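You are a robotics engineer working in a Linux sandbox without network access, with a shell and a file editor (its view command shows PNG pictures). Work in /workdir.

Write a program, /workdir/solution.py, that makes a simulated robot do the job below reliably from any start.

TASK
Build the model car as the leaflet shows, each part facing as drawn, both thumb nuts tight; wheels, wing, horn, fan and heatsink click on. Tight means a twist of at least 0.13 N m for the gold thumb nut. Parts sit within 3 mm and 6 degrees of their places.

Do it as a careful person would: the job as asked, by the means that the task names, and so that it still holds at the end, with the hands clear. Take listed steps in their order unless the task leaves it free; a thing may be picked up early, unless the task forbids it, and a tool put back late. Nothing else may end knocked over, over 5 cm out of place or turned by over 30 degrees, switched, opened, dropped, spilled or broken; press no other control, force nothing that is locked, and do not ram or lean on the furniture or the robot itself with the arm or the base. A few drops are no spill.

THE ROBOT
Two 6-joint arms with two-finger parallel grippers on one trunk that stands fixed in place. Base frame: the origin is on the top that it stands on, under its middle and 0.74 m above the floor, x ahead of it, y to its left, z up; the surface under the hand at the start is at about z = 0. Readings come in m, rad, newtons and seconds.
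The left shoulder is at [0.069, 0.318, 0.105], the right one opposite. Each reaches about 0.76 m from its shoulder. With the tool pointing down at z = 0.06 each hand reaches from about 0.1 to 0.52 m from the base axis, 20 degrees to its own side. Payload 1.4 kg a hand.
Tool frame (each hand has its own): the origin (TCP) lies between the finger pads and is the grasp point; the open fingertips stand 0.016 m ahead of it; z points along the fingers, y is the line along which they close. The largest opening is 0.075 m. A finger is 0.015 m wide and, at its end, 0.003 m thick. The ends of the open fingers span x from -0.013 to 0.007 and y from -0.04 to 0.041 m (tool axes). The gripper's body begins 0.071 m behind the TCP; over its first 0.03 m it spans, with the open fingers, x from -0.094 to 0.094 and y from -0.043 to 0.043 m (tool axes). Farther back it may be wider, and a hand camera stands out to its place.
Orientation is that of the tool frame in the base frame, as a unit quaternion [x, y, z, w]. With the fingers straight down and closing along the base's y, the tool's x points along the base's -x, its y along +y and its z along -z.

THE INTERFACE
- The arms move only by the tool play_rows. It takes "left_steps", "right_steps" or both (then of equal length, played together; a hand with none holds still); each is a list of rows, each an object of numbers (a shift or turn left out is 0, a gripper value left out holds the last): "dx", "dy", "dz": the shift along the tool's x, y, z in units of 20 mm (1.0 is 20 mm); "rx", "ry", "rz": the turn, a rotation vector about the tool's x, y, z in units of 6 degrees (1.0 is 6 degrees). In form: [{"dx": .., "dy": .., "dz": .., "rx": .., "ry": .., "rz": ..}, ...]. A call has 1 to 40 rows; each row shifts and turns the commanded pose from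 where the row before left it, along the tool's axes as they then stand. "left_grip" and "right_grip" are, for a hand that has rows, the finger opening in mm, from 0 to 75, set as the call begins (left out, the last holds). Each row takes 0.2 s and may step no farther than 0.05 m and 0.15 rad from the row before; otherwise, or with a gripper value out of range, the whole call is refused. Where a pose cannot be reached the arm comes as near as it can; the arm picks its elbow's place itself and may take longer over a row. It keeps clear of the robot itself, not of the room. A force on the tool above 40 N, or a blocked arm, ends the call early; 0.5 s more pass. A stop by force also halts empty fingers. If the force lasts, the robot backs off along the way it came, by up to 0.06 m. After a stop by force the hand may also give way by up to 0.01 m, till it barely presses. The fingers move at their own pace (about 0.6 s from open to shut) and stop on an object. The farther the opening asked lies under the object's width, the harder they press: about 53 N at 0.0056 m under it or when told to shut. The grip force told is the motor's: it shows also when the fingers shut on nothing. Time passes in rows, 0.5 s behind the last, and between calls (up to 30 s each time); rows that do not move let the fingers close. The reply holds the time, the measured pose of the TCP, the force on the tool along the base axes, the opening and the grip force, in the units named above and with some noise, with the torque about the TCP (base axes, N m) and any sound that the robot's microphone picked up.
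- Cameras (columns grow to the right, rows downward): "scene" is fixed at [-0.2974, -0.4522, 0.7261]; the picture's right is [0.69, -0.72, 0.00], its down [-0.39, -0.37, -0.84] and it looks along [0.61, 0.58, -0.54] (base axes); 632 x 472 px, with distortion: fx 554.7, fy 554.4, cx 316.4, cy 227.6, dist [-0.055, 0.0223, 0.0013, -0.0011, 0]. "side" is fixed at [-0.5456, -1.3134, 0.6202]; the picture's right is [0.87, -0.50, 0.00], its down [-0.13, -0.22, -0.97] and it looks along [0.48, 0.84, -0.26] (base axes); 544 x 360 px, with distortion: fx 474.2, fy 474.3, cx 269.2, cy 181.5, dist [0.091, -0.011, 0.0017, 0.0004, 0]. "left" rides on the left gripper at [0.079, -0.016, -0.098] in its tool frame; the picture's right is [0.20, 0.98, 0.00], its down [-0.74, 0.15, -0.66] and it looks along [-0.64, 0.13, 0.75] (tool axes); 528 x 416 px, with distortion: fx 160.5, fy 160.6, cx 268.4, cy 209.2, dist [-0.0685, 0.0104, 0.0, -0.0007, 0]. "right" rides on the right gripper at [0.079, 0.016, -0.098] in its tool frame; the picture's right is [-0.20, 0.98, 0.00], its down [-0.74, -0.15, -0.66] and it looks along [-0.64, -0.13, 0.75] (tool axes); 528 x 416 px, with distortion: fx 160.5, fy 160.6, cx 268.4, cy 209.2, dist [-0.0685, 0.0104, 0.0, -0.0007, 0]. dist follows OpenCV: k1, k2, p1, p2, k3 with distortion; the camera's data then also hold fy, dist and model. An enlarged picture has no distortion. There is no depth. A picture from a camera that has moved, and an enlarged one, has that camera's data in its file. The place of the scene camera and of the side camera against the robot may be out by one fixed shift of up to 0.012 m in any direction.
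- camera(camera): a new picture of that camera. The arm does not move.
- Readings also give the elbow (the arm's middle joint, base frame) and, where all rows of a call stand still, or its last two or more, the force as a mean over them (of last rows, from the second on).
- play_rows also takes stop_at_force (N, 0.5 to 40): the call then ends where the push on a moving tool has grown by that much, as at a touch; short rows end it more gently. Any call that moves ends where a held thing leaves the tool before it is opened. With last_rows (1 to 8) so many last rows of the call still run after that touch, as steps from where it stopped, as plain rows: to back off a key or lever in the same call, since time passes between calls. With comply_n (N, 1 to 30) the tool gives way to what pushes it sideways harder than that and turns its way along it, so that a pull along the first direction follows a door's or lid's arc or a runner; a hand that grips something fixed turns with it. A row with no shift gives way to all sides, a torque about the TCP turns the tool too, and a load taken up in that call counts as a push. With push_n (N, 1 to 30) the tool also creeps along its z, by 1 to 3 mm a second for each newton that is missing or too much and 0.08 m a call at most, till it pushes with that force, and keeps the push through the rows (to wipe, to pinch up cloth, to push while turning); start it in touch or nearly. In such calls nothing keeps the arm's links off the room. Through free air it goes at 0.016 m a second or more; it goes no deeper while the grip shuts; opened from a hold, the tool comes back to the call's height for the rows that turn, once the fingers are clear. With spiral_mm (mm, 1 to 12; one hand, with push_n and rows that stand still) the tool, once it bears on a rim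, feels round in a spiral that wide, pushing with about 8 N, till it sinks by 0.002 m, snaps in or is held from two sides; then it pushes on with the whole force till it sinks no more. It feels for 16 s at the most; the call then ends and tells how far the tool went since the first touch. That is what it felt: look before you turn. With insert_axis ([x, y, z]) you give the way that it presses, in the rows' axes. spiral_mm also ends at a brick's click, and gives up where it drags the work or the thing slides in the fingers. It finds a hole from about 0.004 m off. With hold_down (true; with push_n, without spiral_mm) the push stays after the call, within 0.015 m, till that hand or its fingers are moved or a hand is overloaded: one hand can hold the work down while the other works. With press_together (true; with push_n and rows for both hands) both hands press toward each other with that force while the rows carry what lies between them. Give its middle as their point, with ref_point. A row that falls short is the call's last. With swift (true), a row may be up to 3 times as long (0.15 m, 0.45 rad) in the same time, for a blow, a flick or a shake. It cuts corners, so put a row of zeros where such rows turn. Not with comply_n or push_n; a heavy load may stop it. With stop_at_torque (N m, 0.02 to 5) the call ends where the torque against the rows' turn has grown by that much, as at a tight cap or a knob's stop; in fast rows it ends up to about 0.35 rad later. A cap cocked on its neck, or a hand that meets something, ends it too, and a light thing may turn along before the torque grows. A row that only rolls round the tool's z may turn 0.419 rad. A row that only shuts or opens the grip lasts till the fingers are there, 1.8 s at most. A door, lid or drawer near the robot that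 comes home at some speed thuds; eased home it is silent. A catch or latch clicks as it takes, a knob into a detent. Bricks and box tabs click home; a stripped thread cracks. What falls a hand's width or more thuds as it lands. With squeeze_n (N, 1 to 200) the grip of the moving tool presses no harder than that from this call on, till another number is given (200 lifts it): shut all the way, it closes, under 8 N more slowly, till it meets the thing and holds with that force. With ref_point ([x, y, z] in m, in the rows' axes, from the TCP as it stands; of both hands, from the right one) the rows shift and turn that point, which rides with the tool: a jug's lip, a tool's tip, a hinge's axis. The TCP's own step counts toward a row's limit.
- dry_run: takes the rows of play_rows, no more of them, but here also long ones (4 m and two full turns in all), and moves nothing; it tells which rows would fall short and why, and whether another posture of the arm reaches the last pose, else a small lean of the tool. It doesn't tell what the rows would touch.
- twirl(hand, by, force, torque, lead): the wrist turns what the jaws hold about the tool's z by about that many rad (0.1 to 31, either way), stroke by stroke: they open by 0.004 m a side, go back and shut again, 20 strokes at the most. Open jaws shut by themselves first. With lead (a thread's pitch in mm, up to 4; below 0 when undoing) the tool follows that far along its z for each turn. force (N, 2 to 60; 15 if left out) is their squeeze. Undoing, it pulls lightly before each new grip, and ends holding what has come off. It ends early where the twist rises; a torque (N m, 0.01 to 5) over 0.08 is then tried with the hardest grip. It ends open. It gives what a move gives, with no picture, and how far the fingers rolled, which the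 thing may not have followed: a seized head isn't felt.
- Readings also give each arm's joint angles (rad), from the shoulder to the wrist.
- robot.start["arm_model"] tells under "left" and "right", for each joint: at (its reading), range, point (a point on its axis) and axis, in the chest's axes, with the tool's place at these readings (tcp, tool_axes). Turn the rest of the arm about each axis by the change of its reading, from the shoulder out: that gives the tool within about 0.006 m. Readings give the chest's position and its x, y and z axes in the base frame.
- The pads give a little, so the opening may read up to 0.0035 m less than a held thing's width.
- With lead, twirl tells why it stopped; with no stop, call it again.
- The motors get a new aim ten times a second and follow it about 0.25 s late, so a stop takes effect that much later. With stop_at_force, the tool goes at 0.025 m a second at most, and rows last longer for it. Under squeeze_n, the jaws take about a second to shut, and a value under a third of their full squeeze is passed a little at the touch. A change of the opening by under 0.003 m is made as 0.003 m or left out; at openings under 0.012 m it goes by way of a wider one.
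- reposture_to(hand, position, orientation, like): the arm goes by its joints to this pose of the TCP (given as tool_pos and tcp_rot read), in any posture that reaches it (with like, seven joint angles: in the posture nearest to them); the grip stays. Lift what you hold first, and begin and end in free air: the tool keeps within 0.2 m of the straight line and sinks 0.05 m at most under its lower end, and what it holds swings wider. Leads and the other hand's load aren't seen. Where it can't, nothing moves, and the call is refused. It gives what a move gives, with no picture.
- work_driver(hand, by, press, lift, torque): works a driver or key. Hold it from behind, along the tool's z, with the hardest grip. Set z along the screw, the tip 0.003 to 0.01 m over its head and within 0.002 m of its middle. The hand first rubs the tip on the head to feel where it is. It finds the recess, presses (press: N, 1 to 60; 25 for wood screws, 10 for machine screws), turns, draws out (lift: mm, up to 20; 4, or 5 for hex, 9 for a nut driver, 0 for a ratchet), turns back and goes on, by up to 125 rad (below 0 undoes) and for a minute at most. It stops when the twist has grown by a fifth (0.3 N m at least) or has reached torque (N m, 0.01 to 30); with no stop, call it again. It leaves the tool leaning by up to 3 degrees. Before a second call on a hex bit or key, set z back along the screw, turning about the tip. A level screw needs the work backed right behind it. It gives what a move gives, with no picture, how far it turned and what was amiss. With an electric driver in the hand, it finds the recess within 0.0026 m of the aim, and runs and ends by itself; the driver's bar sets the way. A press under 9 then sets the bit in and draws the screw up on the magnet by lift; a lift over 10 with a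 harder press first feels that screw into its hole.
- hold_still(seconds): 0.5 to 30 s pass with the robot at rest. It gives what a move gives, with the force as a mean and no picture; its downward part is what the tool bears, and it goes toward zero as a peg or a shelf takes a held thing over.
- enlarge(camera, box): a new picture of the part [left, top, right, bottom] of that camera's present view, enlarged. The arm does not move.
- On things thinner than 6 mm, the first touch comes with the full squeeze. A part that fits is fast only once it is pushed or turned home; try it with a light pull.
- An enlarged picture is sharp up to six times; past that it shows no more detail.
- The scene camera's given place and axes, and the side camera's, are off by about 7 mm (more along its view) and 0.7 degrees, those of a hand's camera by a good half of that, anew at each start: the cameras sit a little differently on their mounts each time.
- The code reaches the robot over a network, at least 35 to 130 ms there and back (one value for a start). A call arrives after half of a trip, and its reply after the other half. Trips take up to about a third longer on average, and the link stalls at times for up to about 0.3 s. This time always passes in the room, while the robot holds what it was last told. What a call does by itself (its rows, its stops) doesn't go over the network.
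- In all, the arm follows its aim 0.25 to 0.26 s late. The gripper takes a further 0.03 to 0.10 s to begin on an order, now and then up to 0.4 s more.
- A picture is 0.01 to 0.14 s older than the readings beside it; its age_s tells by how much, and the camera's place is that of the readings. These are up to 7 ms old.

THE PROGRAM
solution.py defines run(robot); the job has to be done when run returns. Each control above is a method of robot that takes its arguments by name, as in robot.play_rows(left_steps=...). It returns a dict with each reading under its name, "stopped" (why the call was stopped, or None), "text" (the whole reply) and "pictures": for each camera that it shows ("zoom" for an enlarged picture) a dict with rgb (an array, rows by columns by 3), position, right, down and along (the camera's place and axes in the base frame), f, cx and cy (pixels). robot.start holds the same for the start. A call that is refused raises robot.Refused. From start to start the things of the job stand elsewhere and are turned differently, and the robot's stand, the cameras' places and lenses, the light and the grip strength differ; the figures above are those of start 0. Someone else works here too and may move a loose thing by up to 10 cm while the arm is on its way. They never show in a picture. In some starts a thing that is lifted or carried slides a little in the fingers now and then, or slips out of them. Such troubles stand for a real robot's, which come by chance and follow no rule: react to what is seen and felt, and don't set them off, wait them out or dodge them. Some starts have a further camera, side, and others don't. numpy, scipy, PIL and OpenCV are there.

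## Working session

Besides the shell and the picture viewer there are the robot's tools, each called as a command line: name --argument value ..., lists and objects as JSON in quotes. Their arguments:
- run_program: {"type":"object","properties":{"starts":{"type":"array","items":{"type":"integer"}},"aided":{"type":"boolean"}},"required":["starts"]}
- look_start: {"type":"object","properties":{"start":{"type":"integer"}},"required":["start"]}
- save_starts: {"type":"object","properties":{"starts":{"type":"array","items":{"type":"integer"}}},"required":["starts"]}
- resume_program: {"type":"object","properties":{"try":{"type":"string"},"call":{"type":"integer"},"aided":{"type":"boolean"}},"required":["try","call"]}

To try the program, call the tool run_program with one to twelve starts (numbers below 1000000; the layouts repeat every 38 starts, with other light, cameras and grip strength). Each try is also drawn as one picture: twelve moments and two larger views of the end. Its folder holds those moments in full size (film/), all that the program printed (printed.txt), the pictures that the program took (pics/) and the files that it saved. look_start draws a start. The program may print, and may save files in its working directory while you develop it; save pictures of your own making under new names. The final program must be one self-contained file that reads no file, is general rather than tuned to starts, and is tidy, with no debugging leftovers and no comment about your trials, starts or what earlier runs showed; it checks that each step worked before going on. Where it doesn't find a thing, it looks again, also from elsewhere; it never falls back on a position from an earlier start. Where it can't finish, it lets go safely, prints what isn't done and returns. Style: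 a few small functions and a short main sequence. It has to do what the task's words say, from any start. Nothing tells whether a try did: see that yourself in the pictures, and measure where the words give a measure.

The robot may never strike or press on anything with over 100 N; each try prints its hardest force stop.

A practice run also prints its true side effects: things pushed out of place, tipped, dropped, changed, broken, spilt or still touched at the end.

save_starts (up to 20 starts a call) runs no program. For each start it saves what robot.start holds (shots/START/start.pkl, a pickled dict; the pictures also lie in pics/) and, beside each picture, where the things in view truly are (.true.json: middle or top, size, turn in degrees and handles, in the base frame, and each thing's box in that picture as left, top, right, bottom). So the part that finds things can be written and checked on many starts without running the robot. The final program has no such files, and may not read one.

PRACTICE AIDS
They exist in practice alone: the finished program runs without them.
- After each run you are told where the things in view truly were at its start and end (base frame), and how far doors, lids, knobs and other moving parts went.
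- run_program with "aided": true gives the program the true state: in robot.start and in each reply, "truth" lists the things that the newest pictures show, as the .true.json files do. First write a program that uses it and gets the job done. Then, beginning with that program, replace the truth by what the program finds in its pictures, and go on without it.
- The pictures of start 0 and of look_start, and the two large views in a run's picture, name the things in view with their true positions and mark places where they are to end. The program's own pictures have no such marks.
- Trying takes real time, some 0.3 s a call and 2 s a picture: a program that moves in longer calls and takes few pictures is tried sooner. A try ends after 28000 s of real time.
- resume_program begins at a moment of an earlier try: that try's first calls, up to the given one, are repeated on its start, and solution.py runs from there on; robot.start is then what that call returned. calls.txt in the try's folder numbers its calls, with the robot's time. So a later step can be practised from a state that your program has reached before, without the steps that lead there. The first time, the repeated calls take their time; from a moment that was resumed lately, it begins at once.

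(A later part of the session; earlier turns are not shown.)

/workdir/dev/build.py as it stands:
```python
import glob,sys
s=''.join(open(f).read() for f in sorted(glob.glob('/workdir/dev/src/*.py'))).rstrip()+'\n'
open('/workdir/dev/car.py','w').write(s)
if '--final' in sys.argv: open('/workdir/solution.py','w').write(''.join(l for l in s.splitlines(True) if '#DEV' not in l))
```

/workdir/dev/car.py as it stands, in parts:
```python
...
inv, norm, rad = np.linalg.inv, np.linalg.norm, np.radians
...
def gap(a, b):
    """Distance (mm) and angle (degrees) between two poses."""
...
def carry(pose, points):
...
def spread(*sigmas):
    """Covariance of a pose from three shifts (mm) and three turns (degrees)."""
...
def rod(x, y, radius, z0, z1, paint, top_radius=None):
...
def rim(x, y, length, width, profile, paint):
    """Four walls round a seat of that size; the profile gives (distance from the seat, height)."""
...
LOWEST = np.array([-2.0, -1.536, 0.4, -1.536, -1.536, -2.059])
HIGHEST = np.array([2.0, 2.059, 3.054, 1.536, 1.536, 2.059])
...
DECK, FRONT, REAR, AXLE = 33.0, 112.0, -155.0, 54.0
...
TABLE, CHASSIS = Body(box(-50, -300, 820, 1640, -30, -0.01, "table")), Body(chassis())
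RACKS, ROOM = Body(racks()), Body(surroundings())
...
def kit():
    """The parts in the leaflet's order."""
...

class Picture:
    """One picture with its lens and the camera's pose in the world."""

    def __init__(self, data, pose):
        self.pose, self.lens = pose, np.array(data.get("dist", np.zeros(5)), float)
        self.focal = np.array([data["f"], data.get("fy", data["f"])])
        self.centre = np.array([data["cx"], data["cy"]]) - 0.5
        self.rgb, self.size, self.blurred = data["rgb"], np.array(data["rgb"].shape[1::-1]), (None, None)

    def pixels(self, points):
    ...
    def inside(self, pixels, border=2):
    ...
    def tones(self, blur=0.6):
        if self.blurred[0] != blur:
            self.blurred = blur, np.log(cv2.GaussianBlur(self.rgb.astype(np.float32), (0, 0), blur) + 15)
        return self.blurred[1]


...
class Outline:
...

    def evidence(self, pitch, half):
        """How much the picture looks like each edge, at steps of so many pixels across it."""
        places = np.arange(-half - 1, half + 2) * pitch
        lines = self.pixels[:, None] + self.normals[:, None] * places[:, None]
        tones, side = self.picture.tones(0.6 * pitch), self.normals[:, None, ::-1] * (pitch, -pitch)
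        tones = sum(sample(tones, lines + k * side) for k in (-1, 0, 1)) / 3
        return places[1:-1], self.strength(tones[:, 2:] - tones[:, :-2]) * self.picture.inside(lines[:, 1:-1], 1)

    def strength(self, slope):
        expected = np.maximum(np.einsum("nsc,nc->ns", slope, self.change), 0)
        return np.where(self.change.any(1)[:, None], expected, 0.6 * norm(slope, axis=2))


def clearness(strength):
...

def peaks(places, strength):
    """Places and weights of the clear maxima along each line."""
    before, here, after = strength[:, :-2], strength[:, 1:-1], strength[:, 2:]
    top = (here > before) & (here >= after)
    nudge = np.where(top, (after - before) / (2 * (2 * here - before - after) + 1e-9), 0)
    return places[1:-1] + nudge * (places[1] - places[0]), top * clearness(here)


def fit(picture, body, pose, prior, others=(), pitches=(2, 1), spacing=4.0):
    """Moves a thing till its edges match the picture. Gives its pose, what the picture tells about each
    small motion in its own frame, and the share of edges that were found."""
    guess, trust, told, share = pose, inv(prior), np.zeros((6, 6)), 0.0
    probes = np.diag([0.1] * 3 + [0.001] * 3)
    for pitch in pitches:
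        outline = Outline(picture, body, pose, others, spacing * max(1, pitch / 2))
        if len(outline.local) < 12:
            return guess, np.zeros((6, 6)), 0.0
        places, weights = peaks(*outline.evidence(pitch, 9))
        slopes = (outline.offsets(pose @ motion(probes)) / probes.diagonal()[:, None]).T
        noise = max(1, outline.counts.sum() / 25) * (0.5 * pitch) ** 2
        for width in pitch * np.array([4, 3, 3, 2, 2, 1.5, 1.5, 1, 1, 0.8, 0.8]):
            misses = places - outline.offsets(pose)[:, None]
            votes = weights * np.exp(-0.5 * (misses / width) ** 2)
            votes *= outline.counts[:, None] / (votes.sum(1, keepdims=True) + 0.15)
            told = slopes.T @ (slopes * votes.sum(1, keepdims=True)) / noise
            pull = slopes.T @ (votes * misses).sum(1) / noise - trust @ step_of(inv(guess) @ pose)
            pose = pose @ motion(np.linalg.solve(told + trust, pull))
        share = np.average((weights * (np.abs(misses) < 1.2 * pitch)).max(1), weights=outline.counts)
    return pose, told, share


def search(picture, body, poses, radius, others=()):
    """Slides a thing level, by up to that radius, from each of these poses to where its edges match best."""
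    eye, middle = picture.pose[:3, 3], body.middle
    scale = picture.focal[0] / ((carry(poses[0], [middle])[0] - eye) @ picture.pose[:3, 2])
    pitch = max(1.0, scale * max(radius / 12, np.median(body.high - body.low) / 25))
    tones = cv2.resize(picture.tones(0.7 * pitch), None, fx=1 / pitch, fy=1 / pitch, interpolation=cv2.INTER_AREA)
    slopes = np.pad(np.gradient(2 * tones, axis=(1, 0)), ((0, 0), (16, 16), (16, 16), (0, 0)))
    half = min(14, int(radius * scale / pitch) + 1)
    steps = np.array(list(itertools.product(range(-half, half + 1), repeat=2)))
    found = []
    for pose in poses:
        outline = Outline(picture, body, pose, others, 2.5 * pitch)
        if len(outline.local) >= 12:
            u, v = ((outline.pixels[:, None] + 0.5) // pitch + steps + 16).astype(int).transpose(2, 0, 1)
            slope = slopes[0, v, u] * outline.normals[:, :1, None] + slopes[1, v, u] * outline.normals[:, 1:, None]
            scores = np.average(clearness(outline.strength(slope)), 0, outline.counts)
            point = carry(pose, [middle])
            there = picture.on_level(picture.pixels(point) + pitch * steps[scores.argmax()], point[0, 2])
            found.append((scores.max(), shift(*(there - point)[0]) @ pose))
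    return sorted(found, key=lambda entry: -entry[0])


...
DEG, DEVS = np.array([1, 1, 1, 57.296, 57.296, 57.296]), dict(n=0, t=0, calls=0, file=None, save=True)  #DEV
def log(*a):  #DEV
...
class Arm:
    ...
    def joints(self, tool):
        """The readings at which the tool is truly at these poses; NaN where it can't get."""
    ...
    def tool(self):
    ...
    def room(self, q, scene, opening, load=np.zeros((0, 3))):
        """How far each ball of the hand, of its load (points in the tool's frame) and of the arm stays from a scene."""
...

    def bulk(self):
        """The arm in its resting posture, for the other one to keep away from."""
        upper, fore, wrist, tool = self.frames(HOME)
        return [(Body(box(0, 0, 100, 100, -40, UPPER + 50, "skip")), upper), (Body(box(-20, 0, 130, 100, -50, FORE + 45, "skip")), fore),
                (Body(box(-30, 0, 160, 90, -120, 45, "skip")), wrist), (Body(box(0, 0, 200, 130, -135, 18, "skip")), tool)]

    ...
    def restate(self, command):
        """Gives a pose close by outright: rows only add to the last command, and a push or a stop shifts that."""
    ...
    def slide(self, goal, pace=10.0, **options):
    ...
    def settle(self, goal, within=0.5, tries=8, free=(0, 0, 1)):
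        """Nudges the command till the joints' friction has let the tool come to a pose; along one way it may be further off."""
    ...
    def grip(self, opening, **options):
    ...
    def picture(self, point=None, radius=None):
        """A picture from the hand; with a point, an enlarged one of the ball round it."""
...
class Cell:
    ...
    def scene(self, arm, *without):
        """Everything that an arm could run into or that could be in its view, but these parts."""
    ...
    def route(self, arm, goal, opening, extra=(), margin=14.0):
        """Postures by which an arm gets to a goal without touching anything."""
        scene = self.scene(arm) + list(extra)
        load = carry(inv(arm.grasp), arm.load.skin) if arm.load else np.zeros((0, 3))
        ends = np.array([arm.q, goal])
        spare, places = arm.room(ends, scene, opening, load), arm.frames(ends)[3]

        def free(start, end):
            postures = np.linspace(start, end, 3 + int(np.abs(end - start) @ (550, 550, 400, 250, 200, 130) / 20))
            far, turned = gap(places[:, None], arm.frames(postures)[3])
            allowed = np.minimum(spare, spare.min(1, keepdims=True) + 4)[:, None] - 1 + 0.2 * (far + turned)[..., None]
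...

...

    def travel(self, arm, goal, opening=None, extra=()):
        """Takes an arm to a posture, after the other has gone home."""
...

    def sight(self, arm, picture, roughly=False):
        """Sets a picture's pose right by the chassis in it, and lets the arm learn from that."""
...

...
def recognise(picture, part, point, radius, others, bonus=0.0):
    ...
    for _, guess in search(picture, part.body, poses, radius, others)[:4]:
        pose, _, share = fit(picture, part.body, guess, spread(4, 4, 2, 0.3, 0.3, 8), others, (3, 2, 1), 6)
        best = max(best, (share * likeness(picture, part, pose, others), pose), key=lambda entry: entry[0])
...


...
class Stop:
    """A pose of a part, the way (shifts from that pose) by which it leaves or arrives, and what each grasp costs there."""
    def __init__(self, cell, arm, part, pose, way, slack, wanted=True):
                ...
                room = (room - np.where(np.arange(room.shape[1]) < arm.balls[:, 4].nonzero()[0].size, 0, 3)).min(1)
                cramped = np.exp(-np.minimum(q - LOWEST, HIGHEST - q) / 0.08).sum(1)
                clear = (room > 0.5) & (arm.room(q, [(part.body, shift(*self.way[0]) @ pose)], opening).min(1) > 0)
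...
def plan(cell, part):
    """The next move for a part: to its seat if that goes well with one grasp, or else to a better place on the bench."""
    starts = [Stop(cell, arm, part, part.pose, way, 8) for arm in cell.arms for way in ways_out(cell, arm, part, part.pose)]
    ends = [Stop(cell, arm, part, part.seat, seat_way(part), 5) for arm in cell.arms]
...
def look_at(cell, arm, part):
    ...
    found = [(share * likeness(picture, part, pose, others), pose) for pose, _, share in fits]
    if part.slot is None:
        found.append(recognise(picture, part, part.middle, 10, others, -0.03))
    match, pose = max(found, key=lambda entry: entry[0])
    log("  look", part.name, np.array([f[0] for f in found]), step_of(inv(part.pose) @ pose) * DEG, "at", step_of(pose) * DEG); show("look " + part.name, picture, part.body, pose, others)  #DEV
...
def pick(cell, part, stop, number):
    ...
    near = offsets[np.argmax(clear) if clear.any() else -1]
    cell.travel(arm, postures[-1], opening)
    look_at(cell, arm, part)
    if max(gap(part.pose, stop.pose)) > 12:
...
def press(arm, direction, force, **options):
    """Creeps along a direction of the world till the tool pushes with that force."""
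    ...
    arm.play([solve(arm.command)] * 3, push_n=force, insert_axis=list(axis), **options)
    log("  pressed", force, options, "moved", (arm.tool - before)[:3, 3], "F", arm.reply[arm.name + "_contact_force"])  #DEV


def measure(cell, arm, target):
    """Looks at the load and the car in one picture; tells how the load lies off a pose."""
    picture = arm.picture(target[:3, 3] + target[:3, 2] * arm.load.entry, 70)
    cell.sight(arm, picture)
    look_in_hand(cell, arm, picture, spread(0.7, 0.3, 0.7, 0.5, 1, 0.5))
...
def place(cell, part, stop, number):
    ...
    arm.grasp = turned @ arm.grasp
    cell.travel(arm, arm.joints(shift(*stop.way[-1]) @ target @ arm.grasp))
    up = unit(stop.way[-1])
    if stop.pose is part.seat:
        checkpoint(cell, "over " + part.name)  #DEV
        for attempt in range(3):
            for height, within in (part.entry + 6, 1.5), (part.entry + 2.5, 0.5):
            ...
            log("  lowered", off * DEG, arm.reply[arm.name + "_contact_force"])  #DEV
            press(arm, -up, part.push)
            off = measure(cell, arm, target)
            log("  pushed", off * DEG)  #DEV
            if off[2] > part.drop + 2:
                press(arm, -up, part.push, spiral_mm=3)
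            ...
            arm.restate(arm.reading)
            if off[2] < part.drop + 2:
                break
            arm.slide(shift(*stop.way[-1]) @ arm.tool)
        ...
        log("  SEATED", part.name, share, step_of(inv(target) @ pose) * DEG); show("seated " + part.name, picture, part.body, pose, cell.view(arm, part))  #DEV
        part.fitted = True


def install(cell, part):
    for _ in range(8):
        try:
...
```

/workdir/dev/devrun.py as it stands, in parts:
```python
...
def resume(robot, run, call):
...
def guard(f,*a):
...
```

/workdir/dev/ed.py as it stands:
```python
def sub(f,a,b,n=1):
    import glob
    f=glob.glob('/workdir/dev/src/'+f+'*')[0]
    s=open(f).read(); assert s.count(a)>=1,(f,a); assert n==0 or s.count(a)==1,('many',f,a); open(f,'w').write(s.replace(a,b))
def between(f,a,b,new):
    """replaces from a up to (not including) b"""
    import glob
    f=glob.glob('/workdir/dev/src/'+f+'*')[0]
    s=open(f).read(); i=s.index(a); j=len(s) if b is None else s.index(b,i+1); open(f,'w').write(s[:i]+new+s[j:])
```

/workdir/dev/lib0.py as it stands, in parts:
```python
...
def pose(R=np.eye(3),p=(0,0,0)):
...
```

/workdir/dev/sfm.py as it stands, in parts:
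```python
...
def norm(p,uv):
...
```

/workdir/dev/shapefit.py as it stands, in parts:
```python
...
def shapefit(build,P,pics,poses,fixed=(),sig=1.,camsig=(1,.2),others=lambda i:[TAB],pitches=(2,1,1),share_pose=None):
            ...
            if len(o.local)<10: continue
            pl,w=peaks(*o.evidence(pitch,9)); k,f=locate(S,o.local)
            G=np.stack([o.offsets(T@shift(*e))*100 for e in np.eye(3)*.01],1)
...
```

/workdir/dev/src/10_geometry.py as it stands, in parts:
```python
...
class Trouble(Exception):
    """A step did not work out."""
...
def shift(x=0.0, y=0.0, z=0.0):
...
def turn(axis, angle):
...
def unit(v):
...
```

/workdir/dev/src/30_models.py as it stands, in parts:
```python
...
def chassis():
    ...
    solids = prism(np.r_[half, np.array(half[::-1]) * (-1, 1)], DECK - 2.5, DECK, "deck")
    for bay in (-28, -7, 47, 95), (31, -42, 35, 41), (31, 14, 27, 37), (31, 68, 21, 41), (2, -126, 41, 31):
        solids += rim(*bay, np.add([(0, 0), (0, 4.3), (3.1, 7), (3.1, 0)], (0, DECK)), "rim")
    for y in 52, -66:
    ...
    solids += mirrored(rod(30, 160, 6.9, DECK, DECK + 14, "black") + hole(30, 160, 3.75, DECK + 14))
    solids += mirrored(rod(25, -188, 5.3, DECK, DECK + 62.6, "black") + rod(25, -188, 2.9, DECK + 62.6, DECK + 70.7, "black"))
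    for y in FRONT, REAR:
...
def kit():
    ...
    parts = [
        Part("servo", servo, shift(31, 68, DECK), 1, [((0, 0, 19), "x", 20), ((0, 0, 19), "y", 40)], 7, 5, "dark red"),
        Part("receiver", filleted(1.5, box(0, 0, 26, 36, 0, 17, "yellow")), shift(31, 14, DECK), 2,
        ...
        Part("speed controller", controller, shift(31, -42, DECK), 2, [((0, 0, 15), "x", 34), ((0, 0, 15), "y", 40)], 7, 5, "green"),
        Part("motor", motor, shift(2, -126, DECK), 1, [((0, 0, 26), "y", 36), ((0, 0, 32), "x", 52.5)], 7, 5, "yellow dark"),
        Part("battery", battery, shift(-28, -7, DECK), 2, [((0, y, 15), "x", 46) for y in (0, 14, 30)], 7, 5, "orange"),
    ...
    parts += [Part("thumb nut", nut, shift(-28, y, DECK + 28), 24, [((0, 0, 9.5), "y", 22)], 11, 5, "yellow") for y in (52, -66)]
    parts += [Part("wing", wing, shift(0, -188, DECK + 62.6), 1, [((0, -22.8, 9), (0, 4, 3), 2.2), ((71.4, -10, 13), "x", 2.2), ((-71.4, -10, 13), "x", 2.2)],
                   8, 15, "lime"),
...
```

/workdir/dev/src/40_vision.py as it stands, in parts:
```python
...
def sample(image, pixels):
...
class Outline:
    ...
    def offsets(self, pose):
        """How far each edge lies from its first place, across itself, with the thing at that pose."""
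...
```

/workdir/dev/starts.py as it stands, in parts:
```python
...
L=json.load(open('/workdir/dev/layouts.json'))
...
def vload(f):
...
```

View /tmp/a.png

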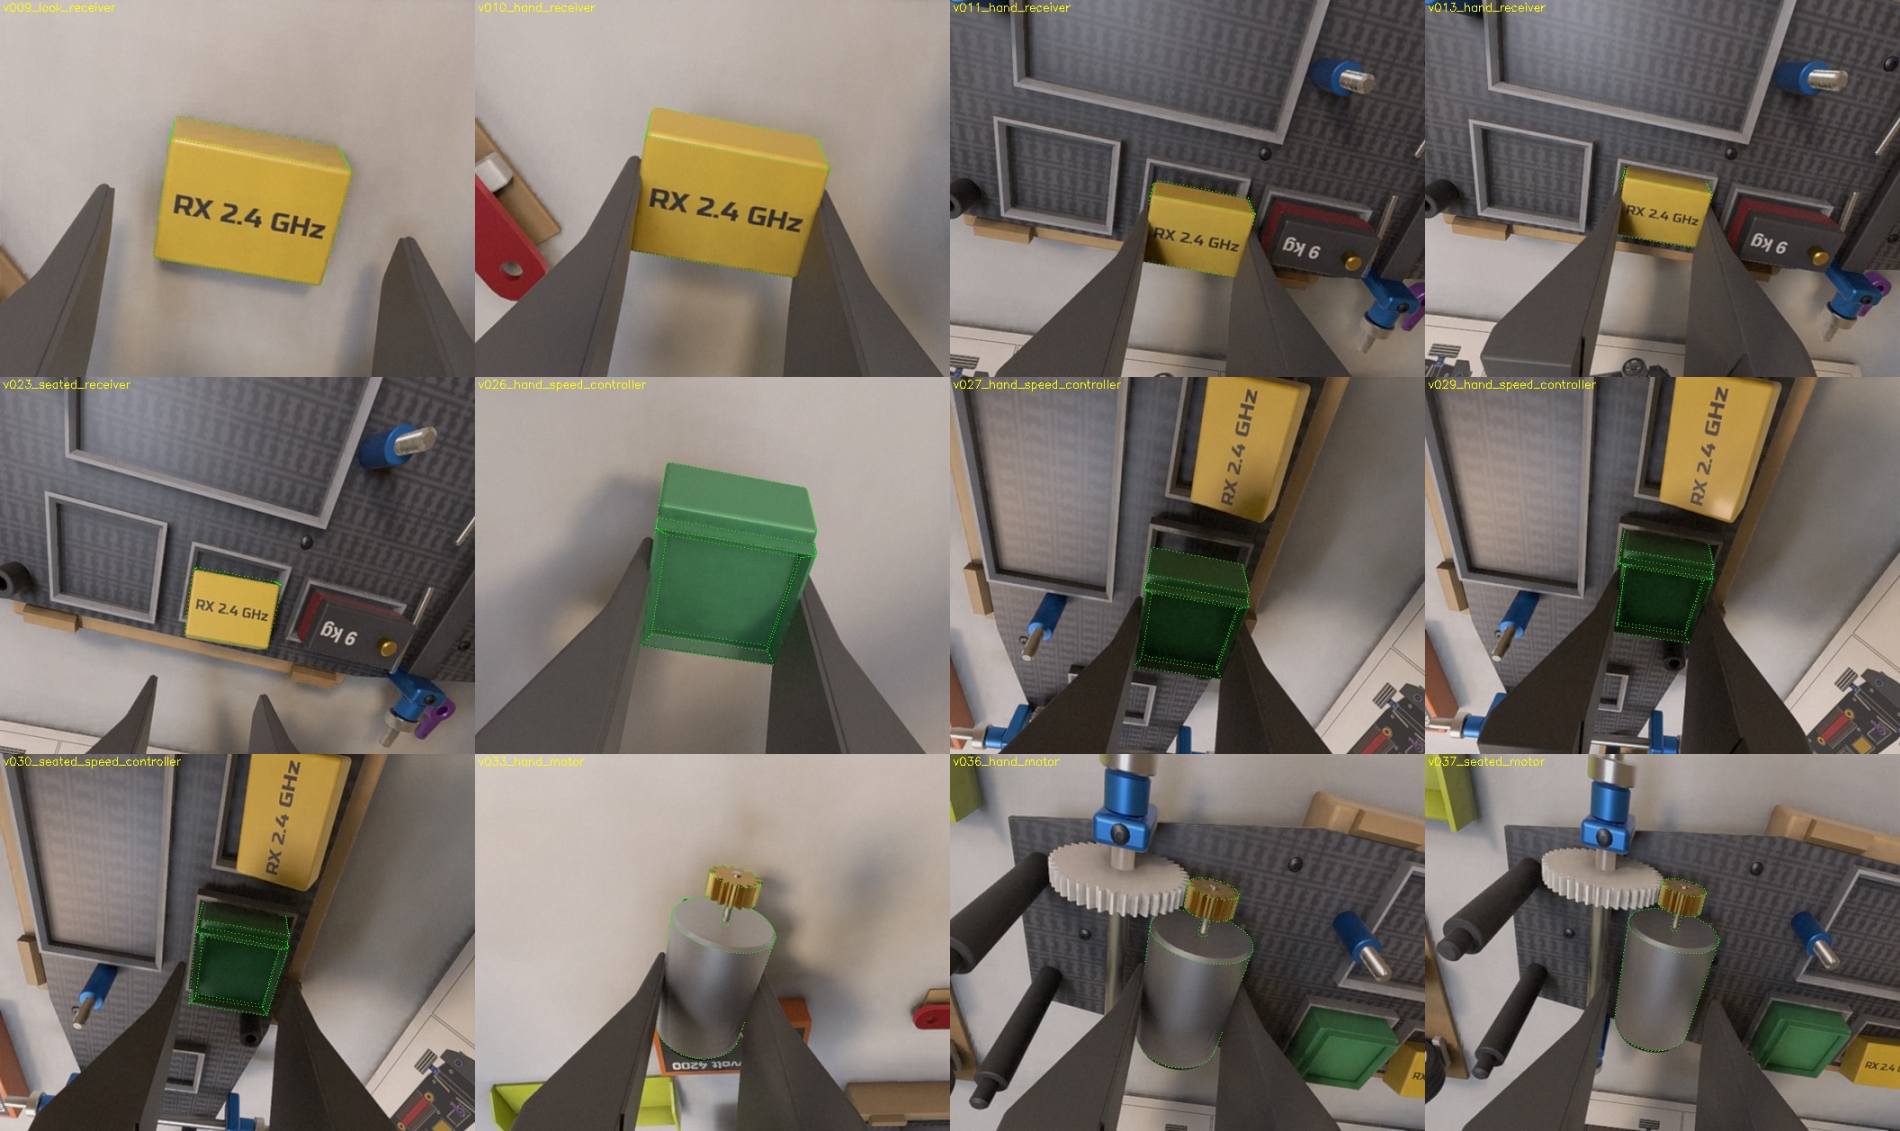

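```bash
cd /workdir && cat > /tmp/f.py <<'E'
import sys,glob; sys.path.insert(0,'/workdir/dev')
from starts import *
def prof(f,a,b):
    p=vload(glob.glob('/workdir/runs/'+f)[0]); g=p.rgb.astype(float)[...,1]; a=np.array(a,float); b=np.array(b,float)
    for it in range(3):
        t=unit(b-a); n=t[::-1]*(1,-1); L=np.linspace(a,b,40); s=np.arange(-6,6.1,.25)
        v=sample(g.astype(np.float32),L[:,None]+s[:,None]*n); d=np.abs(np.gradient(v,axis=1))**3; c=(d*s).sum(1)/d.sum(1); k=np.polyfit(np.linspace(0,1,40),c,1); a,b=a+n*k[1],b+n*k.sum()
    t=unit(b-a); n=t[::-1]*(1,-1); uv=np.mgrid[:g.shape[0],:g.shape[1]][::-1].reshape(2,-1).T; x=(uv-a)@n; y=(uv-a)@t; m=(np.abs(x)<5)&(y>0)&(y<norm(b-a))
    bins=np.round(x[m]*2).astype(int); P=np.array([g.ravel()[m][bins==i].mean() for i in range(-9,10)]); print(P.round(0))
    for e in (0.01,1,1.5,2.2):
        Q=(P+(15 if e<.1 else 0))**e; d=np.abs(np.diff(Q)); xs=np.arange(-8.5,9)/2; k=d.argmax(); pk=xs[k]+.5*(d[k+1]-d[k-1])/(2*(2*d[k]-d[k-1]-d[k+1])); cen=(d*xs)[3:-3].sum()/d[3:-3].sum(); print(' ',e,round(pk,2),round(cen,2),end=';')
    print()
prof('019*/v036*pkl',(120,75),(300,84))
prof('019*/v011*pkl',(330,243),(322,290))
prof('019*/v009*pkl',(50,250),(90,222))
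prof('014_start1/v003*pkl',(50,250),(90,222)) if 0 else 0
E
python3 /tmp/f.py
```

```text
[59. 64. 57. 65. 59. 67. 65. 71. 62. 61. 62. 65. 74. 72. 76. 75. 75. 76. 73.]
  0.01 -0.87 -0.56;  1 -0.87 -0.5;  1.5 -0.88 -0.46;  2.2 -0.88 -0.41;
[106. 107. 107. 107. 106. 103. 100.  96.  90.  78.  66.  53.  44.  38.  37.  38.  36.  35.  36.]
  0.01 0.74 0.45;  1 -0.03 0.18;  1.5 -0.09 0.02;  2.2 -0.14 -0.2;
[152. 154. 154. 157. 160. 160. 160. 163. 163. 164. 163. 164. 163. 163. 163. 162. 163. 162. 163.]
  0.01 -3.01 -1.01;  1 -3.0 -0.99;  1.5 -2.99 -0.98;  2.2 -2.99 -0.97;
```

```bash
cd /workdir/dev && python3 - <<'E'
from ed import *
sub('40',"""            self.blurred = blur, np.log(cv2.GaussianBlur(self.rgb.astype(np.float32), (0, 0), blur) + 15)
""","""            self.blurred = blur, cv2.GaussianBlur(self.rgb.astype(np.float32) ** GAMMA, (0, 0), blur)
""")
sub('40',"class Picture:","""GAMMA = 1.5


def logarithm(tones):
    return np.log(tones ** (1 / GAMMA) + 15)


class Picture:""")
between('40',"    def evidence(","    def strength(",'''    def peaks(self, pitch, half=9):
        """Where across each edge, in steps of so many pixels, the picture has one like it, and how clearly."""
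        places = np.arange(-half - 1, half + 2) * pitch
        lines = self.pixels[:, None] + self.normals[:, None] * places[:, None]
        tones, side = self.picture.tones(0.6 * pitch), self.normals[:, None, ::-1] * (pitch, -pitch)
        tones = sum(sample(tones, lines + k * side) for k in (-1, 0, 1)) / 3
        slope = logarithm(tones[:, 2:]) - logarithm(tones[:, :-2])
        strength, steep = self.strength(slope) * self.picture.inside(lines[:, 1:-1], 1), norm(tones[:, 2:] - tones[:, :-2], axis=2)
        before, here, after = steep[:, :-2], steep[:, 1:-1], steep[:, 2:]
        top = (here > before) & (here >= after)
        nudge = np.where(top, (after - before) / (2 * (2 * here - before - after) + 1e-9), 0)
        return places[2:-2] + nudge * pitch, top * clearness(strength[:, 1:-1])

''')
between('40',"def peaks(places","def fit(","")
sub('40',"peaks(*outline.evidence(pitch, 9))","outline.peaks(pitch)")
sub('40',"cv2.resize(picture.tones(0.7 * pitch), None","cv2.resize(logarithm(picture.tones(0.7 * pitch)), None")
E
sed -i 's/peaks(\*o.evidence(pitch,9))/o.peaks(pitch)/' shapefit.py
python3 build.py; cat >> starts.py <<'E'
def others_of(p):
    K={q.name:q.body for q in kit()}; K.update(TABLE=TABLE,CHASSIS=CHASSIS,RACKS=RACKS,ROOM=ROOM)
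    return [(K[b] if isinstance(b,str) else b,q) for b,q in p.extra]
E
cat > /tmp/f.py <<'E'
import sys,glob; sys.path.insert(0,'/workdir/dev')
from starts import *
import car
K={q.name:q for q in kit()}
for g in .05,.5,1,1.5,2.2:
  car.GAMMA=g; print('gamma',g)
  for name,ns in ('servo',(3,4,5,6)),('receiver',(10,11,12,13,16,17)),('speed controller',(26,27,28,29)),('motor',(33,34,35,36)):
    out=[];sh=[]
    for n in ns:
        p=vload(glob.glob(f'/workdir/runs/019_start0/v{n:03d}*pkl')[0]); b=K[name].body
        T,_,s=fit(p,b,p.at,spread(10,10,10,1,1,1),others_of(p),(2,1,1)); out.append(norm(carry(T,[b.middle])[0]-p.pose[:3,3])); sh.append(s)
    print('  ',name,np.array(out),np.array(sh))
E
OMP_NUM_THREADS=1 python3 /tmp/f.py
```

```text
gamma 0.05
   servo [132.37 132.4  131.95 133.46] [0.55 0.54 0.57 0.58]
   receiver [136.77 134.24 134.3  133.76 135.17 133.61] [0.77 0.72 0.69 0.76 0.74 0.79]
   speed controller [134.9  134.76 135.03 130.48] [0.62 0.43 0.39 0.3 ]
   motor [130.9  130.22 130.34 130.41] [0.47 0.48 0.5  0.55]
gamma 0.5
   servo [131.69 131.73 131.68 131.74] [0.51 0.64 0.62 0.66]
   receiver [136.64 134.34 134.29 134.31 135.5  133.87] [0.77 0.74 0.7  0.69 0.72 0.69]
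   speed controller [134.82 134.6  134.78 129.68] [0.61 0.44 0.39 0.33]
   motor [130.91 130.25 130.44 130.25] [0.48 0.5  0.51 0.53]
gamma 1
   servo [131.84 131.11 131.58 131.08] [0.46 0.59 0.59 0.59]
   receiver [136.59 135.42 134.65 132.54 135.69 131.06] [0.75 0.66 0.64 0.55 0.7  0.54]
   speed controller [134.74 134.32 134.75 129.57] [0.62 0.42 0.39 0.3 ]
   motor [130.94 130.43 130.46 130.5 ] [0.49 0.5  0.52 0.5 ]
gamma 1.5
   servo [131.35 131.07 131.15 130.17] [0.51 0.59 0.61 0.56]
   receiver [136.61 135.59 135.91 136.36 135.93 136.01] [0.75 0.65 0.61 0.6  0.67 0.64]
   speed controller [134.64 134.16 134.68 129.62] [0.61 0.4  0.37 0.31]
   motor [130.95 130.46 130.65 130.46] [0.48 0.48 0.51 0.5 ]
gamma 2.2
   servo [131.25 130.99 131.04 130.46] [0.49 0.53 0.55 0.51]
   receiver [136.89 135.9  136.32 137.09 136.35 136.44] [0.7  0.61 0.57 0.56 0.62 0.65]
   speed controller [134.56 133.83 134.49 129.53] [0.61 0.37 0.35 0.27]
   motor [130.99 130.29 130.54 130.16] [0.46 0.48 0.52 0.44]
```

```bash
cd /workdir/dev && python3 - <<'E'
from ed import *
sub('40',"GAMMA = 1.5","GAMMA = 1.6")
sub('30',"""(-28, -7, 47, 95), (31, -42, 35, 41), (31, 14, 27, 37), (31, 68, 21, 41), (2, -126, 41, 31):
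        solids += rim(*bay, np.add([(0, 0), (0, 4.3), (3.1, 7), (3.1, 0)], (0, DECK)), "rim")""","""(-28, -7, 48, 96), (31, -42, 36, 42), (31, 14, 28, 38), (31, 68, 22, 42), (2, -126, 42, 32):
        solids += rim(*bay, np.add([(0, 0), (0, 5.6), (2.3, 8), (2.3, 0)], (0, DECK)), "rim")""")
sub('30',"DECK + 62.6, \"black\") + rod(25, -188, 2.9, DECK + 62.6, DECK + 70.7","DECK + 62, \"black\") + rod(25, -188, 2.9, DECK + 62, DECK + 70.2")
sub('30',"shift(0, -188, DECK + 62.6)","shift(0, -188, DECK + 62)")
for n in ('dark red','yellow','green','yellow dark','orange'):
    sub('30',f'7, 5, "{n}")',f'8, 5, "{n}"'+(', drop=2)' if n=='yellow' else ')'))
sub('60',"    def sight(self",'''    def roomy(self, arm, tool, way, opening):
        """The first pose along a way at which the hand and its load are well clear of everything, or else the best."""
        tools = shift(*np.outer(way, range(0, 60, 6))) @ tool
        postures = arm.joints(tools)
        count = np.argmax(np.r_[np.isnan(postures[:, 0]), True])
        if not count:
            raise Trouble(f"the {arm.name} arm can't reach that far")
        return tools[np.argmax(np.minimum(arm.room(postures[:count], self.scene(arm), opening, arm.cargo()).min(1), 13) - np.arange(count) / 9)]

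    def approach(self, arm, tool, way, opening=None):
        """Takes the hand to a pose, at last straight against a way."""
        start = self.roomy(arm, tool, way, arm.width if opening is None else opening)
        self.travel(arm, arm.joints(start), opening)
        if gap(start, tool)[0] > 1:
            arm.slide(tool)

    def withdraw(self, arm, way):
        goal = self.roomy(arm, arm.tool, way, arm.width)
        if gap(arm.tool, goal)[0] > 1:
            arm.slide(goal)

    def sight(self''')
sub('60',"""        scene = self.scene(arm) + list(extra)
        load = carry(inv(arm.grasp), arm.load.skin) if arm.load else np.zeros((0, 3))
""","""        scene, load = self.scene(arm) + list(extra), arm.cargo()
""")
sub('50',"    def bulk(self):",'''    def cargo(self):
        return carry(inv(self.grasp), self.load.skin) if self.load else np.zeros((0, 3))

    def bulk(self):''')
sub('80',"cramped = np.exp(-np.minimum(q - LOWEST, HIGHEST - q) / 0.08).sum(1)","cramped = np.exp((0.04 - np.minimum(q - LOWEST, HIGHEST - q)) / 0.06).sum(1)")
sub('90',"    cell.travel(arm, postures[-1], opening)\n","    cell.approach(arm, shift(*offsets[-1]) @ part.pose @ grasp, (0, 0, 1), opening)\n")
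sub('90',"""    cell.travel(arm, arm.joints(shift(*stop.way[-1]) @ target @ arm.grasp))
    up = unit(stop.way[-1])
""","""    up = unit(stop.way[-1])
    cell.withdraw(arm, (0, 0, 1))
    cell.approach(arm, shift(*stop.way[-1]) @ target @ arm.grasp, up)
""")
sub('90',"""            if off[2] > part.drop + 2:""","""            if off[2] > max(part.entry - 3, 2):""")
sub('90',"""            if off[2] < part.drop + 2:
                break""","""            if off[2] < max(part.entry - 3, 2) or attempt == 2:
                break""")
sub('90',"        part.fitted = True\n","        part.fitted = True\n    cell.withdraw(arm, up)\n")
E
python3 build.py && cd .. && cat > solution.py <<'E'
import sys; sys.path.insert(0,'/workdir/dev')
from devrun import *
def go(robot):
    cell=resume(robot,'019_start0',119)
    for part in cell.parts[1:10]: install(cell,part)
def run(robot): guard(go,robot)
E
ls runs/019_start0/ck*
```

```text
runs/019_start0/ck0105_over_servo.pkl
runs/019_start0/ck0119_done_servo.pkl
runs/019_start0/ck0131_over_receiver.pkl
runs/019_start0/ck0172_done_receiver.pkl
runs/019_start0/ck0186_over_speed_controller.pkl
runs/019_start0/ck0198_done_speed_controller.pkl
runs/019_start0/ck0210_over_motor.pkl
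runs/019_start0/ck0231_done_motor.pkl
```

resume_program --try "019_start0" --call 119

```text
start 0: the program ran to its end; ended at 374 s after 167 calls; force stops 0; side effects: none; picture: runs/020_start0/film.png
truly, at the start (base frame, m): car motor middle [0.17, 0.039, 0.022], turned -103.0 degrees; steering servo middle [0.493, 0.254, 0.017], turned -130.0 degrees; yellow receiver middle [0.176, 0.287, 0.009], turned 139.0 degrees; green speed controller middle [0.3, 0.454, 0.012], turned -92.0 degrees; hardcase battery middle [0.259, 0.048, 0.012], turned -89.0 degrees; battery strap middle [0.245, 0.23, 0.012], turned -90.0 degrees; front bumper middle [0.075, 0.486, 0.008], turned 56.0 degrees; body post middle [0.475, 0.59, 0.04], turned -90.0 degrees; body post middle [0.475, 0.54, 0.04], turned -90.0 degrees; aerial tube middle [0.474, 0.487, 0.061], turned -90.0 degrees; motor heatsink middle [0.477, -0.203, 0.009], turned -142.0 degrees; steering horn middle [0.474, 0.4, 0.006], turned 89.0 degrees; cooling fan middle [0.543, 0.563, 0.006], turned 17.0 degrees; gold thumb nut middle [0.123, 0.357, 0.007], turned -25.0 degrees; gold thumb nut middle [0.409, 0.444, 0.007], turned -63.0 degrees; rear wing middle [0.339, -0.066, 0.011], turned 3.0 degrees
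truly, at the end (base frame, m): car motor middle [0.384, 0.104, 0.055], turned -90.0 degrees; steering servo middle [0.421, 0.298, 0.05], turned -91.0 degrees; yellow receiver middle [0.421, 0.244, 0.042], turned 90.0 degrees; green speed controller middle [0.422, 0.188, 0.045], turned 90.0 degrees; hardcase battery middle [0.362, 0.223, 0.045], turned -90.0 degrees; battery strap middle [0.245, 0.23, 0.012], turned -90.0 degrees; front bumper middle [0.075, 0.486, 0.008], turned 56.0 degrees; body post middle [0.475, 0.59, 0.04], turned -90.0 degrees; body post middle [0.475, 0.54, 0.04], turned -90.0 degrees; aerial tube middle [0.474, 0.487, 0.061], turned -90.0 degrees; motor heatsink middle [0.477, -0.203, 0.009], turned -142.0 degrees; steering horn middle [0.474, 0.4, 0.006], turned 89.0 degrees; cooling fan middle [0.422, 0.188, 0.06], turned 0.0 degrees; gold thumb nut middle [0.123, 0.357, 0.007], turned -25.0 degrees; gold thumb nut middle [0.409, 0.444, 0.007], turned -63.0 degrees; rear wing middle [0.339, -0.066, 0.011], turned 3.0 degrees
```

```bash
cd /workdir && dev/lg | grep -v "in hand\|look "
```

```text
[119 t0 c1] resumed left (np.float64(0.19936298315400056), np.float64(0.01662577635451004))
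[119 t0 c1] resumed right (np.float64(0.6874508926290231), np.float64(0.15868292332025802))
[119 t0 c1] plan receiver left total 7.33 seat way [0. 0. 40.] width 36 tilt 12.0 awk 1.7 2.4 3.23
[128 t177 c2] gripped 35.0 of 36 opening 54 near [0. 0. 14.29] [0.29 -0.46 0.28]
[139 t187 c3] aligned [-0.04 0.17 10.1 -0.04 0.13 0.02]
[140 t189 c3] lowered [0.09 0.19 1.5 -0.04 0.13 0.04] [1.3, -0.5, 1.2]
[141 t190 c3] pressed 5 {} moved [0.05 0.07 -0.66] F [2.2, 0.5, 4.0]
[142 t190 c3] pushed [0.05 0.15 0.88 -0.12 -1.2 0.1 ]
[143 t190 c3] ended [-0.33 0.17 1.48 -0.12 -1.21 0.12] [-2.6, -0.8, -0.1]
[146 t193 c4] SEATED receiver 0.63 [0.3 0.02 0.2 -0.52 -2.08 0.02]
[147 t194 c4] plan speed controller left total 3.69 seat way [0. 0. 40.] width 34 tilt 0.0 awk 1.63 0.64 1.41
[160 t209 c6] gripped 33.2 of 34 opening 58 near [0. 0. 17.14] [0.56 0.26 -0.71]
[169 t221 c7] aligned [-0.11 -0.02 9.96 0.1 -0.06 0.01]
[170 t223 c7] lowered [-0.39 0.62 2.1 0.42 0.23 -0.12] [1.9, -1.2, 0.6]
[171 t224 c7] pressed 5 {} moved [0.07 0.14 -2.63] F [4.3, -1.6, 5.9]
[172 t224 c7] pushed [-0.63 0.91 -0.57 1.07 0.35 -0.13]
[173 t224 c7] ended [-0.05 0.86 0.15 1.1 0.28 -0.15] [-3.2, 1.2, -1.0]
[176 t228 c7] SEATED speed controller 0.32 [0.83 -0. 0.24 -0.11 0.93 0.51]
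[177 t229 c7] plan motor left total 3.57 seat way [0. 0. 40.] width 36.0 tilt 0.0 awk 0.53 0.35 2.69
[186 t241 c9] gripped 35.0 of 36.0 opening 60.0 near [0. 0. 25.71] [0.26 0.36 -0.19]
[205 t259 c10] aligned [-0.43 0.34 8.45 0.2 0.27 0.04]
[206 t261 c10] lowered [0.44 -0.02 -0.83 0.23 0.32 0.04] [0.9, -0.4, 0.3]
[207 t262 c10] pressed 5 {} moved [-0.27 0.04 -0.11] F [1.9, -1.1, 3.7]
[208 t262 c11] pushed [0.01 -0.12 -0.21 -0.04 -0.25 -0.15]
[209 t262 c11] ended [-0.66 0.25 0.21 -0.02 -0.2 -0.19] [-3.7, 2.6, -1.0]
[212 t265 c11] SEATED motor 0.59 [-0.01 0.01 0.92 0.43 -0.27 -0.02]
[213 t267 c11] plan battery left total 3.71 seat way [0. 0. 40.] width 46 tilt 0.0 awk 1.63 0.67 1.4
[223 t280 c13] gripped 45.5 of 46 opening 70 near [0. 0. 17.14] [0.39 0.79 -0.45]
[238 t295 c14] aligned [0.14 0.23 9.57 -0.11 -0.2 -0.19]
[239 t297 c14] lowered [-0.09 0.2 -0.38 -0.05 -0.04 -0.13] [0.9, -0.7, 2.1]
[240 t298 c14] pressed 5 {} moved [0.24 0.04 -0.35] F [2.1, -1.3, 4.7]
[241 t298 c14] pushed [0.03 0.25 0.25 -0.15 -0.01 -0.12]
[242 t298 c14] ended [0.86 -0.1 0.73 -0.24 -0.22 -0.13] [-3.3, 2.2, -0.6]
[245 t301 c15] SEATED battery 0.64 [0.03 0.08 0.52 -0.15 0.11 -0.08]
[246 t302 c15] plan fan left total 10.81 seat way [0. 0. 40.] width 28 tilt 24.0 awk 1.91 2.2 6.7
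[256 t316 c17] gripped 26.8 of 28 opening 52 near [0. 0. 14.29] [0.35 -0.19 0.24]
[272 t331 c17] aligned [-0.19 -0.74 5.42 -0.04 0.01 -0.12]
[273 t333 c17] lowered [0.01 -0.45 1.66 0.11 -0.09 -0.06] [-2.8, 1.3, 2.7]
[274 t334 c17] pressed 15 {} moved [1.43 -0.19 -1.55] F [-0.9, -1.2, 14.3]
[275 t334 c18] pushed [0.01 2.44 1.08 1.6 -0.12 -0.21]
[276 t334 c18] ended [-0.83 1.39 2.93 1.76 -0.17 -0.1 ] [-2.6, 0.5, -1.2]
[279 t337 c18] SEATED fan 0.53 [-0.03 0.91 1.69 0.49 -0.25 0.28]
[280 t338 c22] TROUBLE no grasp takes the horn to its seat
[281 t344 c26] TROUBLE no grasp takes the horn to its seat
[282 t349 c31] TROUBLE no grasp takes the horn to its seat
[283 t355 c36] TROUBLE no grasp takes the horn to its seat
[284 t362 c41] TROUBLE no grasp takes the horn to its seat
[285 t368 c45] TROUBLE no grasp takes the horn to its seat
[286 t374 c50] TROUBLE no grasp takes the horn to its seat
[286 t374 c50] CRASH Traceback (most recent call last):
 File "/workdir/dev/car.py", line 1303, in install
 start, end, number = plan(cell, part)
 ~~~~^^^^^^^^^^^^
 File "/workdir/dev/car.py", line 1163, in plan
 raise Trouble(f"no grasp takes the {part.name} to its seat")
car.Trouble: no grasp takes the horn to its seat

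During handling of the above exception, another exception occurred:

Traceback (most recent call last):
 File "/workdir/dev/devrun.py", line 28, in guard
 try: return f(*a)
 ~^^^^
 File "solution.py", line 5, in go
 for part in cell.parts[1:10]: install(cell,part)
 ~~~~~~~^^^^^^^^^^^
 File "/workdir/dev/car.py", line 1310, in install
 cell.busy.slide(shift(z=30) @ cell.busy.tool)
 ~~~~~~~~~~~~~~~^^^^^^^^^^^^^^^^^^^^^^^^^^^^^^
 File "/workdir/dev/car.py", line 762, in slide
 return self.play(self.line(goal, pace), **options)
 ~~~~~~~~~^^^^^^^^^^^^
 File "/workdir/dev/car.py", line 758, in line
 raise Trouble(f"the {self.name} arm can't reach that far")
car.Trouble: the left arm can't reach that far
```

```bash
cd /workdir && grep direct runs/020_start0/log.txt | tail -2; ls runs/020_start0/ck* | xargs -n1 basename | tr '\n' ' '; cat > solution.py <<'E'
import sys; sys.path.insert(0,'/workdir/dev')
from devrun import *
import glob
def go(robot):
    cell=resume(robot,'020_start0',CK); arm=cell.busy; part=arm.load; up=np.array([0,0,1.])
    target=min(part.seat@part.folds,key=lambda t:gap(t,arm.tool@inv(arm.grasp))[1])
    for height, within in (part.entry + 6, 1.5), (part.entry + 2.5, 0.5):
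        measure(cell, arm, target)
        arm.slide(shift(*up * height) @ target @ arm.grasp, 5)
        arm.settle(shift(*up * height) @ target @ arm.grasp, within, free=up)
    arm.slide(shift(*up * -1) @ target @ arm.grasp, 2)
    for f in 5,10,15,20,25,30:
        press(arm,-up,f); log(measure(cell,arm,target)*DEG, [k for k in arm.reply if not k.startswith(('left','right'))])
    arm.restate(arm.reading); log(measure(cell,arm,target)*DEG)
    arm.slide(shift(z=5)@arm.tool); log(measure(cell,arm,target)*DEG,arm.reply['left_contact_force'])
    arm.slide(shift(z=-4)@arm.tool); arm.grip(36); arm.load=None;arm.slide(shift(z=20)@arm.tool)
CK=int(glob.glob('/workdir/runs/020_start0/ck*over_fan*')[0].split('/ck')[1][:4])
def run(robot): guard(go,robot)
E
```

```text
[285 t368 c41]   direct horn inf ideal 3.5 [inf inf]
[286 t374 c45]   direct horn inf ideal 3.5 [inf inf]
ck0133_over_receiver.pkl ck0147_done_receiver.pkl ck0164_over_speed_controller.pkl ck0177_done_speed_controller.pkl ck0191_over_motor.pkl ck0213_done_motor.pkl ck0228_over_battery.pkl ck0246_done_battery.pkl ck0260_over_fan.pkl ck0280_done_fan.pkl 
```

resume_program --try "020_start0" --call 260

```text
start 0: the program ran to its end; ended at 342 s after 25 calls; force stops 0; side effects: none; picture: runs/021_start0/film.png
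truly, at the start (base frame, m): car motor middle [0.17, 0.039, 0.022], turned -103.0 degrees; steering servo middle [0.493, 0.254, 0.017], turned -130.0 degrees; yellow receiver middle [0.176, 0.287, 0.009], turned 139.0 degrees; green speed controller middle [0.3, 0.454, 0.012], turned -92.0 degrees; hardcase battery middle [0.259, 0.048, 0.012], turned -89.0 degrees; battery strap middle [0.245, 0.23, 0.012], turned -90.0 degrees; front bumper middle [0.075, 0.486, 0.008], turned 56.0 degrees; body post middle [0.475, 0.59, 0.04], turned -90.0 degrees; body post middle [0.475, 0.54, 0.04], turned -90.0 degrees; aerial tube middle [0.474, 0.487, 0.061], turned -90.0 degrees; motor heatsink middle [0.477, -0.203, 0.009], turned -142.0 degrees; steering horn middle [0.474, 0.4, 0.006], turned 89.0 degrees; cooling fan middle [0.543, 0.563, 0.006], turned 17.0 degrees; gold thumb nut middle [0.123, 0.357, 0.007], turned -25.0 degrees; gold thumb nut middle [0.409, 0.444, 0.007], turned -63.0 degrees; rear wing middle [0.339, -0.066, 0.011], turned 3.0 degrees
truly, at the end (base frame, m): car motor middle [0.385, 0.104, 0.055], turned -90.0 degrees; steering servo middle [0.421, 0.298, 0.05], turned -91.0 degrees; yellow receiver middle [0.421, 0.244, 0.042], turned 90.0 degrees; green speed controller middle [0.421, 0.187, 0.045], turned 90.0 degrees; hardcase battery middle [0.362, 0.223, 0.045], turned -90.0 degrees; battery strap middle [0.245, 0.23, 0.012], turned -90.0 degrees; front bumper middle [0.075, 0.486, 0.008], turned 56.0 degrees; body post middle [0.475, 0.59, 0.04], turned -90.0 degrees; body post middle [0.475, 0.54, 0.04], turned -90.0 degrees; aerial tube middle [0.474, 0.487, 0.061], turned -90.0 degrees; motor heatsink middle [0.477, -0.203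, 0.009], turned -142.0 degrees; steering horn middle [0.474, 0.4, 0.006], turned 89.0 degrees; cooling fan middle [0.421, 0.187, 0.059], turned 0.0 degrees; gold thumb nut middle [0.123, 0.357, 0.007], turned -25.0 degrees; gold thumb nut middle [0.409, 0.444, 0.007], turned -63.0 degrees; rear wing middle [0.339, -0.066, 0.011], turned 3.0 degrees
```

```bash
cd /workdir && dev/lg | grep -v "in hand\|look "
```

```text
[260 t0 c1] resumed left (np.float64(0.7501948024123561), np.float64(0.0216342970309314))
[260 t0 c1] resumed right (np.float64(0.8415080131974734), np.float64(0.20035552145929986))
[267 t329 c2] pressed 5 {} moved [0.81 -0.39 -0.68] F [1.3, -0.7, 7.1]
[268 t329 c2] [0.37 1.51 1.63 1.04 -0.15 -0.27] ['stopped', 'text', 'time_s', 'chest position', 'chest axes', 'pictures']
[269 t331 c2] pressed 10 {} moved [0.26 0.44 -0.48] F [1.6, -0.6, 8.7]
[270 t331 c2] [0.36 2.21 1.22 1.76 -0.03 -0.4 ] ['stopped', 'text', 'time_s', 'chest position', 'chest axes', 'pictures']
[271 t332 c2] pressed 15 {} moved [-0.12 -0.61 -0.95] F [0.7, -0.1, 12.7]
[272 t332 c3] [0.46 3.18 0.72 2.82 -0.35 -0.32] ['stopped', 'text', 'time_s', 'chest position', 'chest axes', 'pictures']
[273 t334 c3] pressed 20 {} moved [-0.66 0.21 -0.91] F [-3.7, 0.8, 15.0]
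[274 t334 c3] [0.71 3.22 1.05 2.57 -0.55 -0.56] ['stopped', 'text', 'time_s', 'chest position', 'chest axes', 'pictures']
[275 t335 c3] NOTE left None ['heard: snap'] F [-5.1, 0.9, 20.8]
[275 t335 c3] pressed 25 {} moved [-0.23 0.47 -1.5 ] F [-5.1, 0.9, 20.8]
[276 t335 c3] [1. 3.98 0.34 2.34 -0.72 -0.85] ['stopped', 'text', 'time_s', 'chest position', 'chest axes', 'heard', 'pictures']
[277 t337 c3] pressed 30 {} moved [-0.07 0.39 -1.93] F [-8.4, 1.7, 25.7]
[278 t337 c4] [0.66 1.65 -0.06 3.1 -0.78 -0.65] ['stopped', 'text', 'time_s', 'chest position', 'chest axes', 'pictures']
[280 t337 c4] [0.55 0.56 1.22 3.36 -0.86 -0.44]
[282 t339 c4] [0.09 -0.35 1.43 3.21 -0.64 -0.5 ] [-1.3, 0.4, -4.2]
```

```bash
cd /workdir/dev && python3 - <<'E'
from ed import *
sub('80','''    starts = [Stop(cell, arm, part, part.pose, way, 8)''','''    if part.slot is None:
        part.pose = shift(*part.pose[:2, 3]) @ turn("z", np.arctan2(part.pose[1, 0], part.pose[0, 0]))
    starts = [Stop(cell, arm, part, part.pose, way, 8)''')
sub('70',"spread(4, 4, 2, 0.3, 0.3, 8)","spread(4, 4, 1.2, 0.3, 0.3, 8)")
between('90',"            press(arm, -up, part.push)\n","            if off[2] < max(",'''            press(arm, -up, 5)
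            off = measure(cell, arm, target)
            log("  pushed", off * DEG)  #DEV
            if off[2] > max(part.entry - 3, 2.5):
                press(arm, -up, 5, spiral_mm=3)
                off = measure(cell, arm, target)
                log("  spiralled", off * DEG)  #DEV
            if part.push > 10 and off[2] < max(part.entry - 1, 2.5):
                for force in 12, 17, 22, 26, 30, 30:
                    if press(arm, -up, force):
                        break
                off = measure(cell, arm, target)
                log("  clicked", off * DEG)  #DEV
''')
sub('90',"if off[2] < max(part.entry - 3, 2) or","if off[2] < max(part.entry - 3, 2.5) or")
sub('90',"""arm.reply[arm.name + "_contact_force"])  #DEV


def measure""","""arm.reply[arm.name + "_contact_force"])  #DEV
    return arm.reply.get("heard")


def measure""")
sub('90',"""    picture = arm.picture(target[:3, 3] + target[:3, 2] * arm.load.entry, 70)
""","""    if gap(arm.command, arm.reading)[0] > 3 or norm(arm.reply[arm.name + "_contact_force"]) > 7:
        arm.restate(arm.reading)
    picture = arm.picture(target[:3, 3] + target[:3, 2] * arm.load.entry, 70)
""")
sub('90',"""            if off[2] < max(part.entry - 3, 2.5) or""","""            arm.restate(arm.reading)
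            if off[2] < max(part.entry - 3, 2.5) or""")
sub('90',"""            cell.busy.slide(shift(z=30) @ cell.busy.tool)""","""            cell.withdraw(cell.busy, (0, 0, 1))""")
sub('90',"for _ in range(8):","for _ in range(4):")
E
python3 build.py && cd .. && cat > dev/res <<'E'
#!/bin/bash
# res run tag from to : writes a solution.py that resumes at a checkpoint; prints try and call
d=$(ls -d /workdir/runs/*$1* | tail -1); f=$(ls $d/ck*$2*.pkl | tail -${N:-1} | head -1); n=$((10#$(basename $f | cut -c3-6)))
cat > /workdir/solution.py <<F
import sys; sys.path.insert(0,'/workdir/dev')
from devrun import *
def go(robot):
    cell=resume(robot,'$(basename $d)',$n)
    $3
def run(robot): guard(go,robot)
F
echo $(basename $d) $n
E
chmod +x dev/res; dev/res 020 done_battery "for part in cell.parts[5:10]: install(cell,part)"
```

```text
020_start0 246
```

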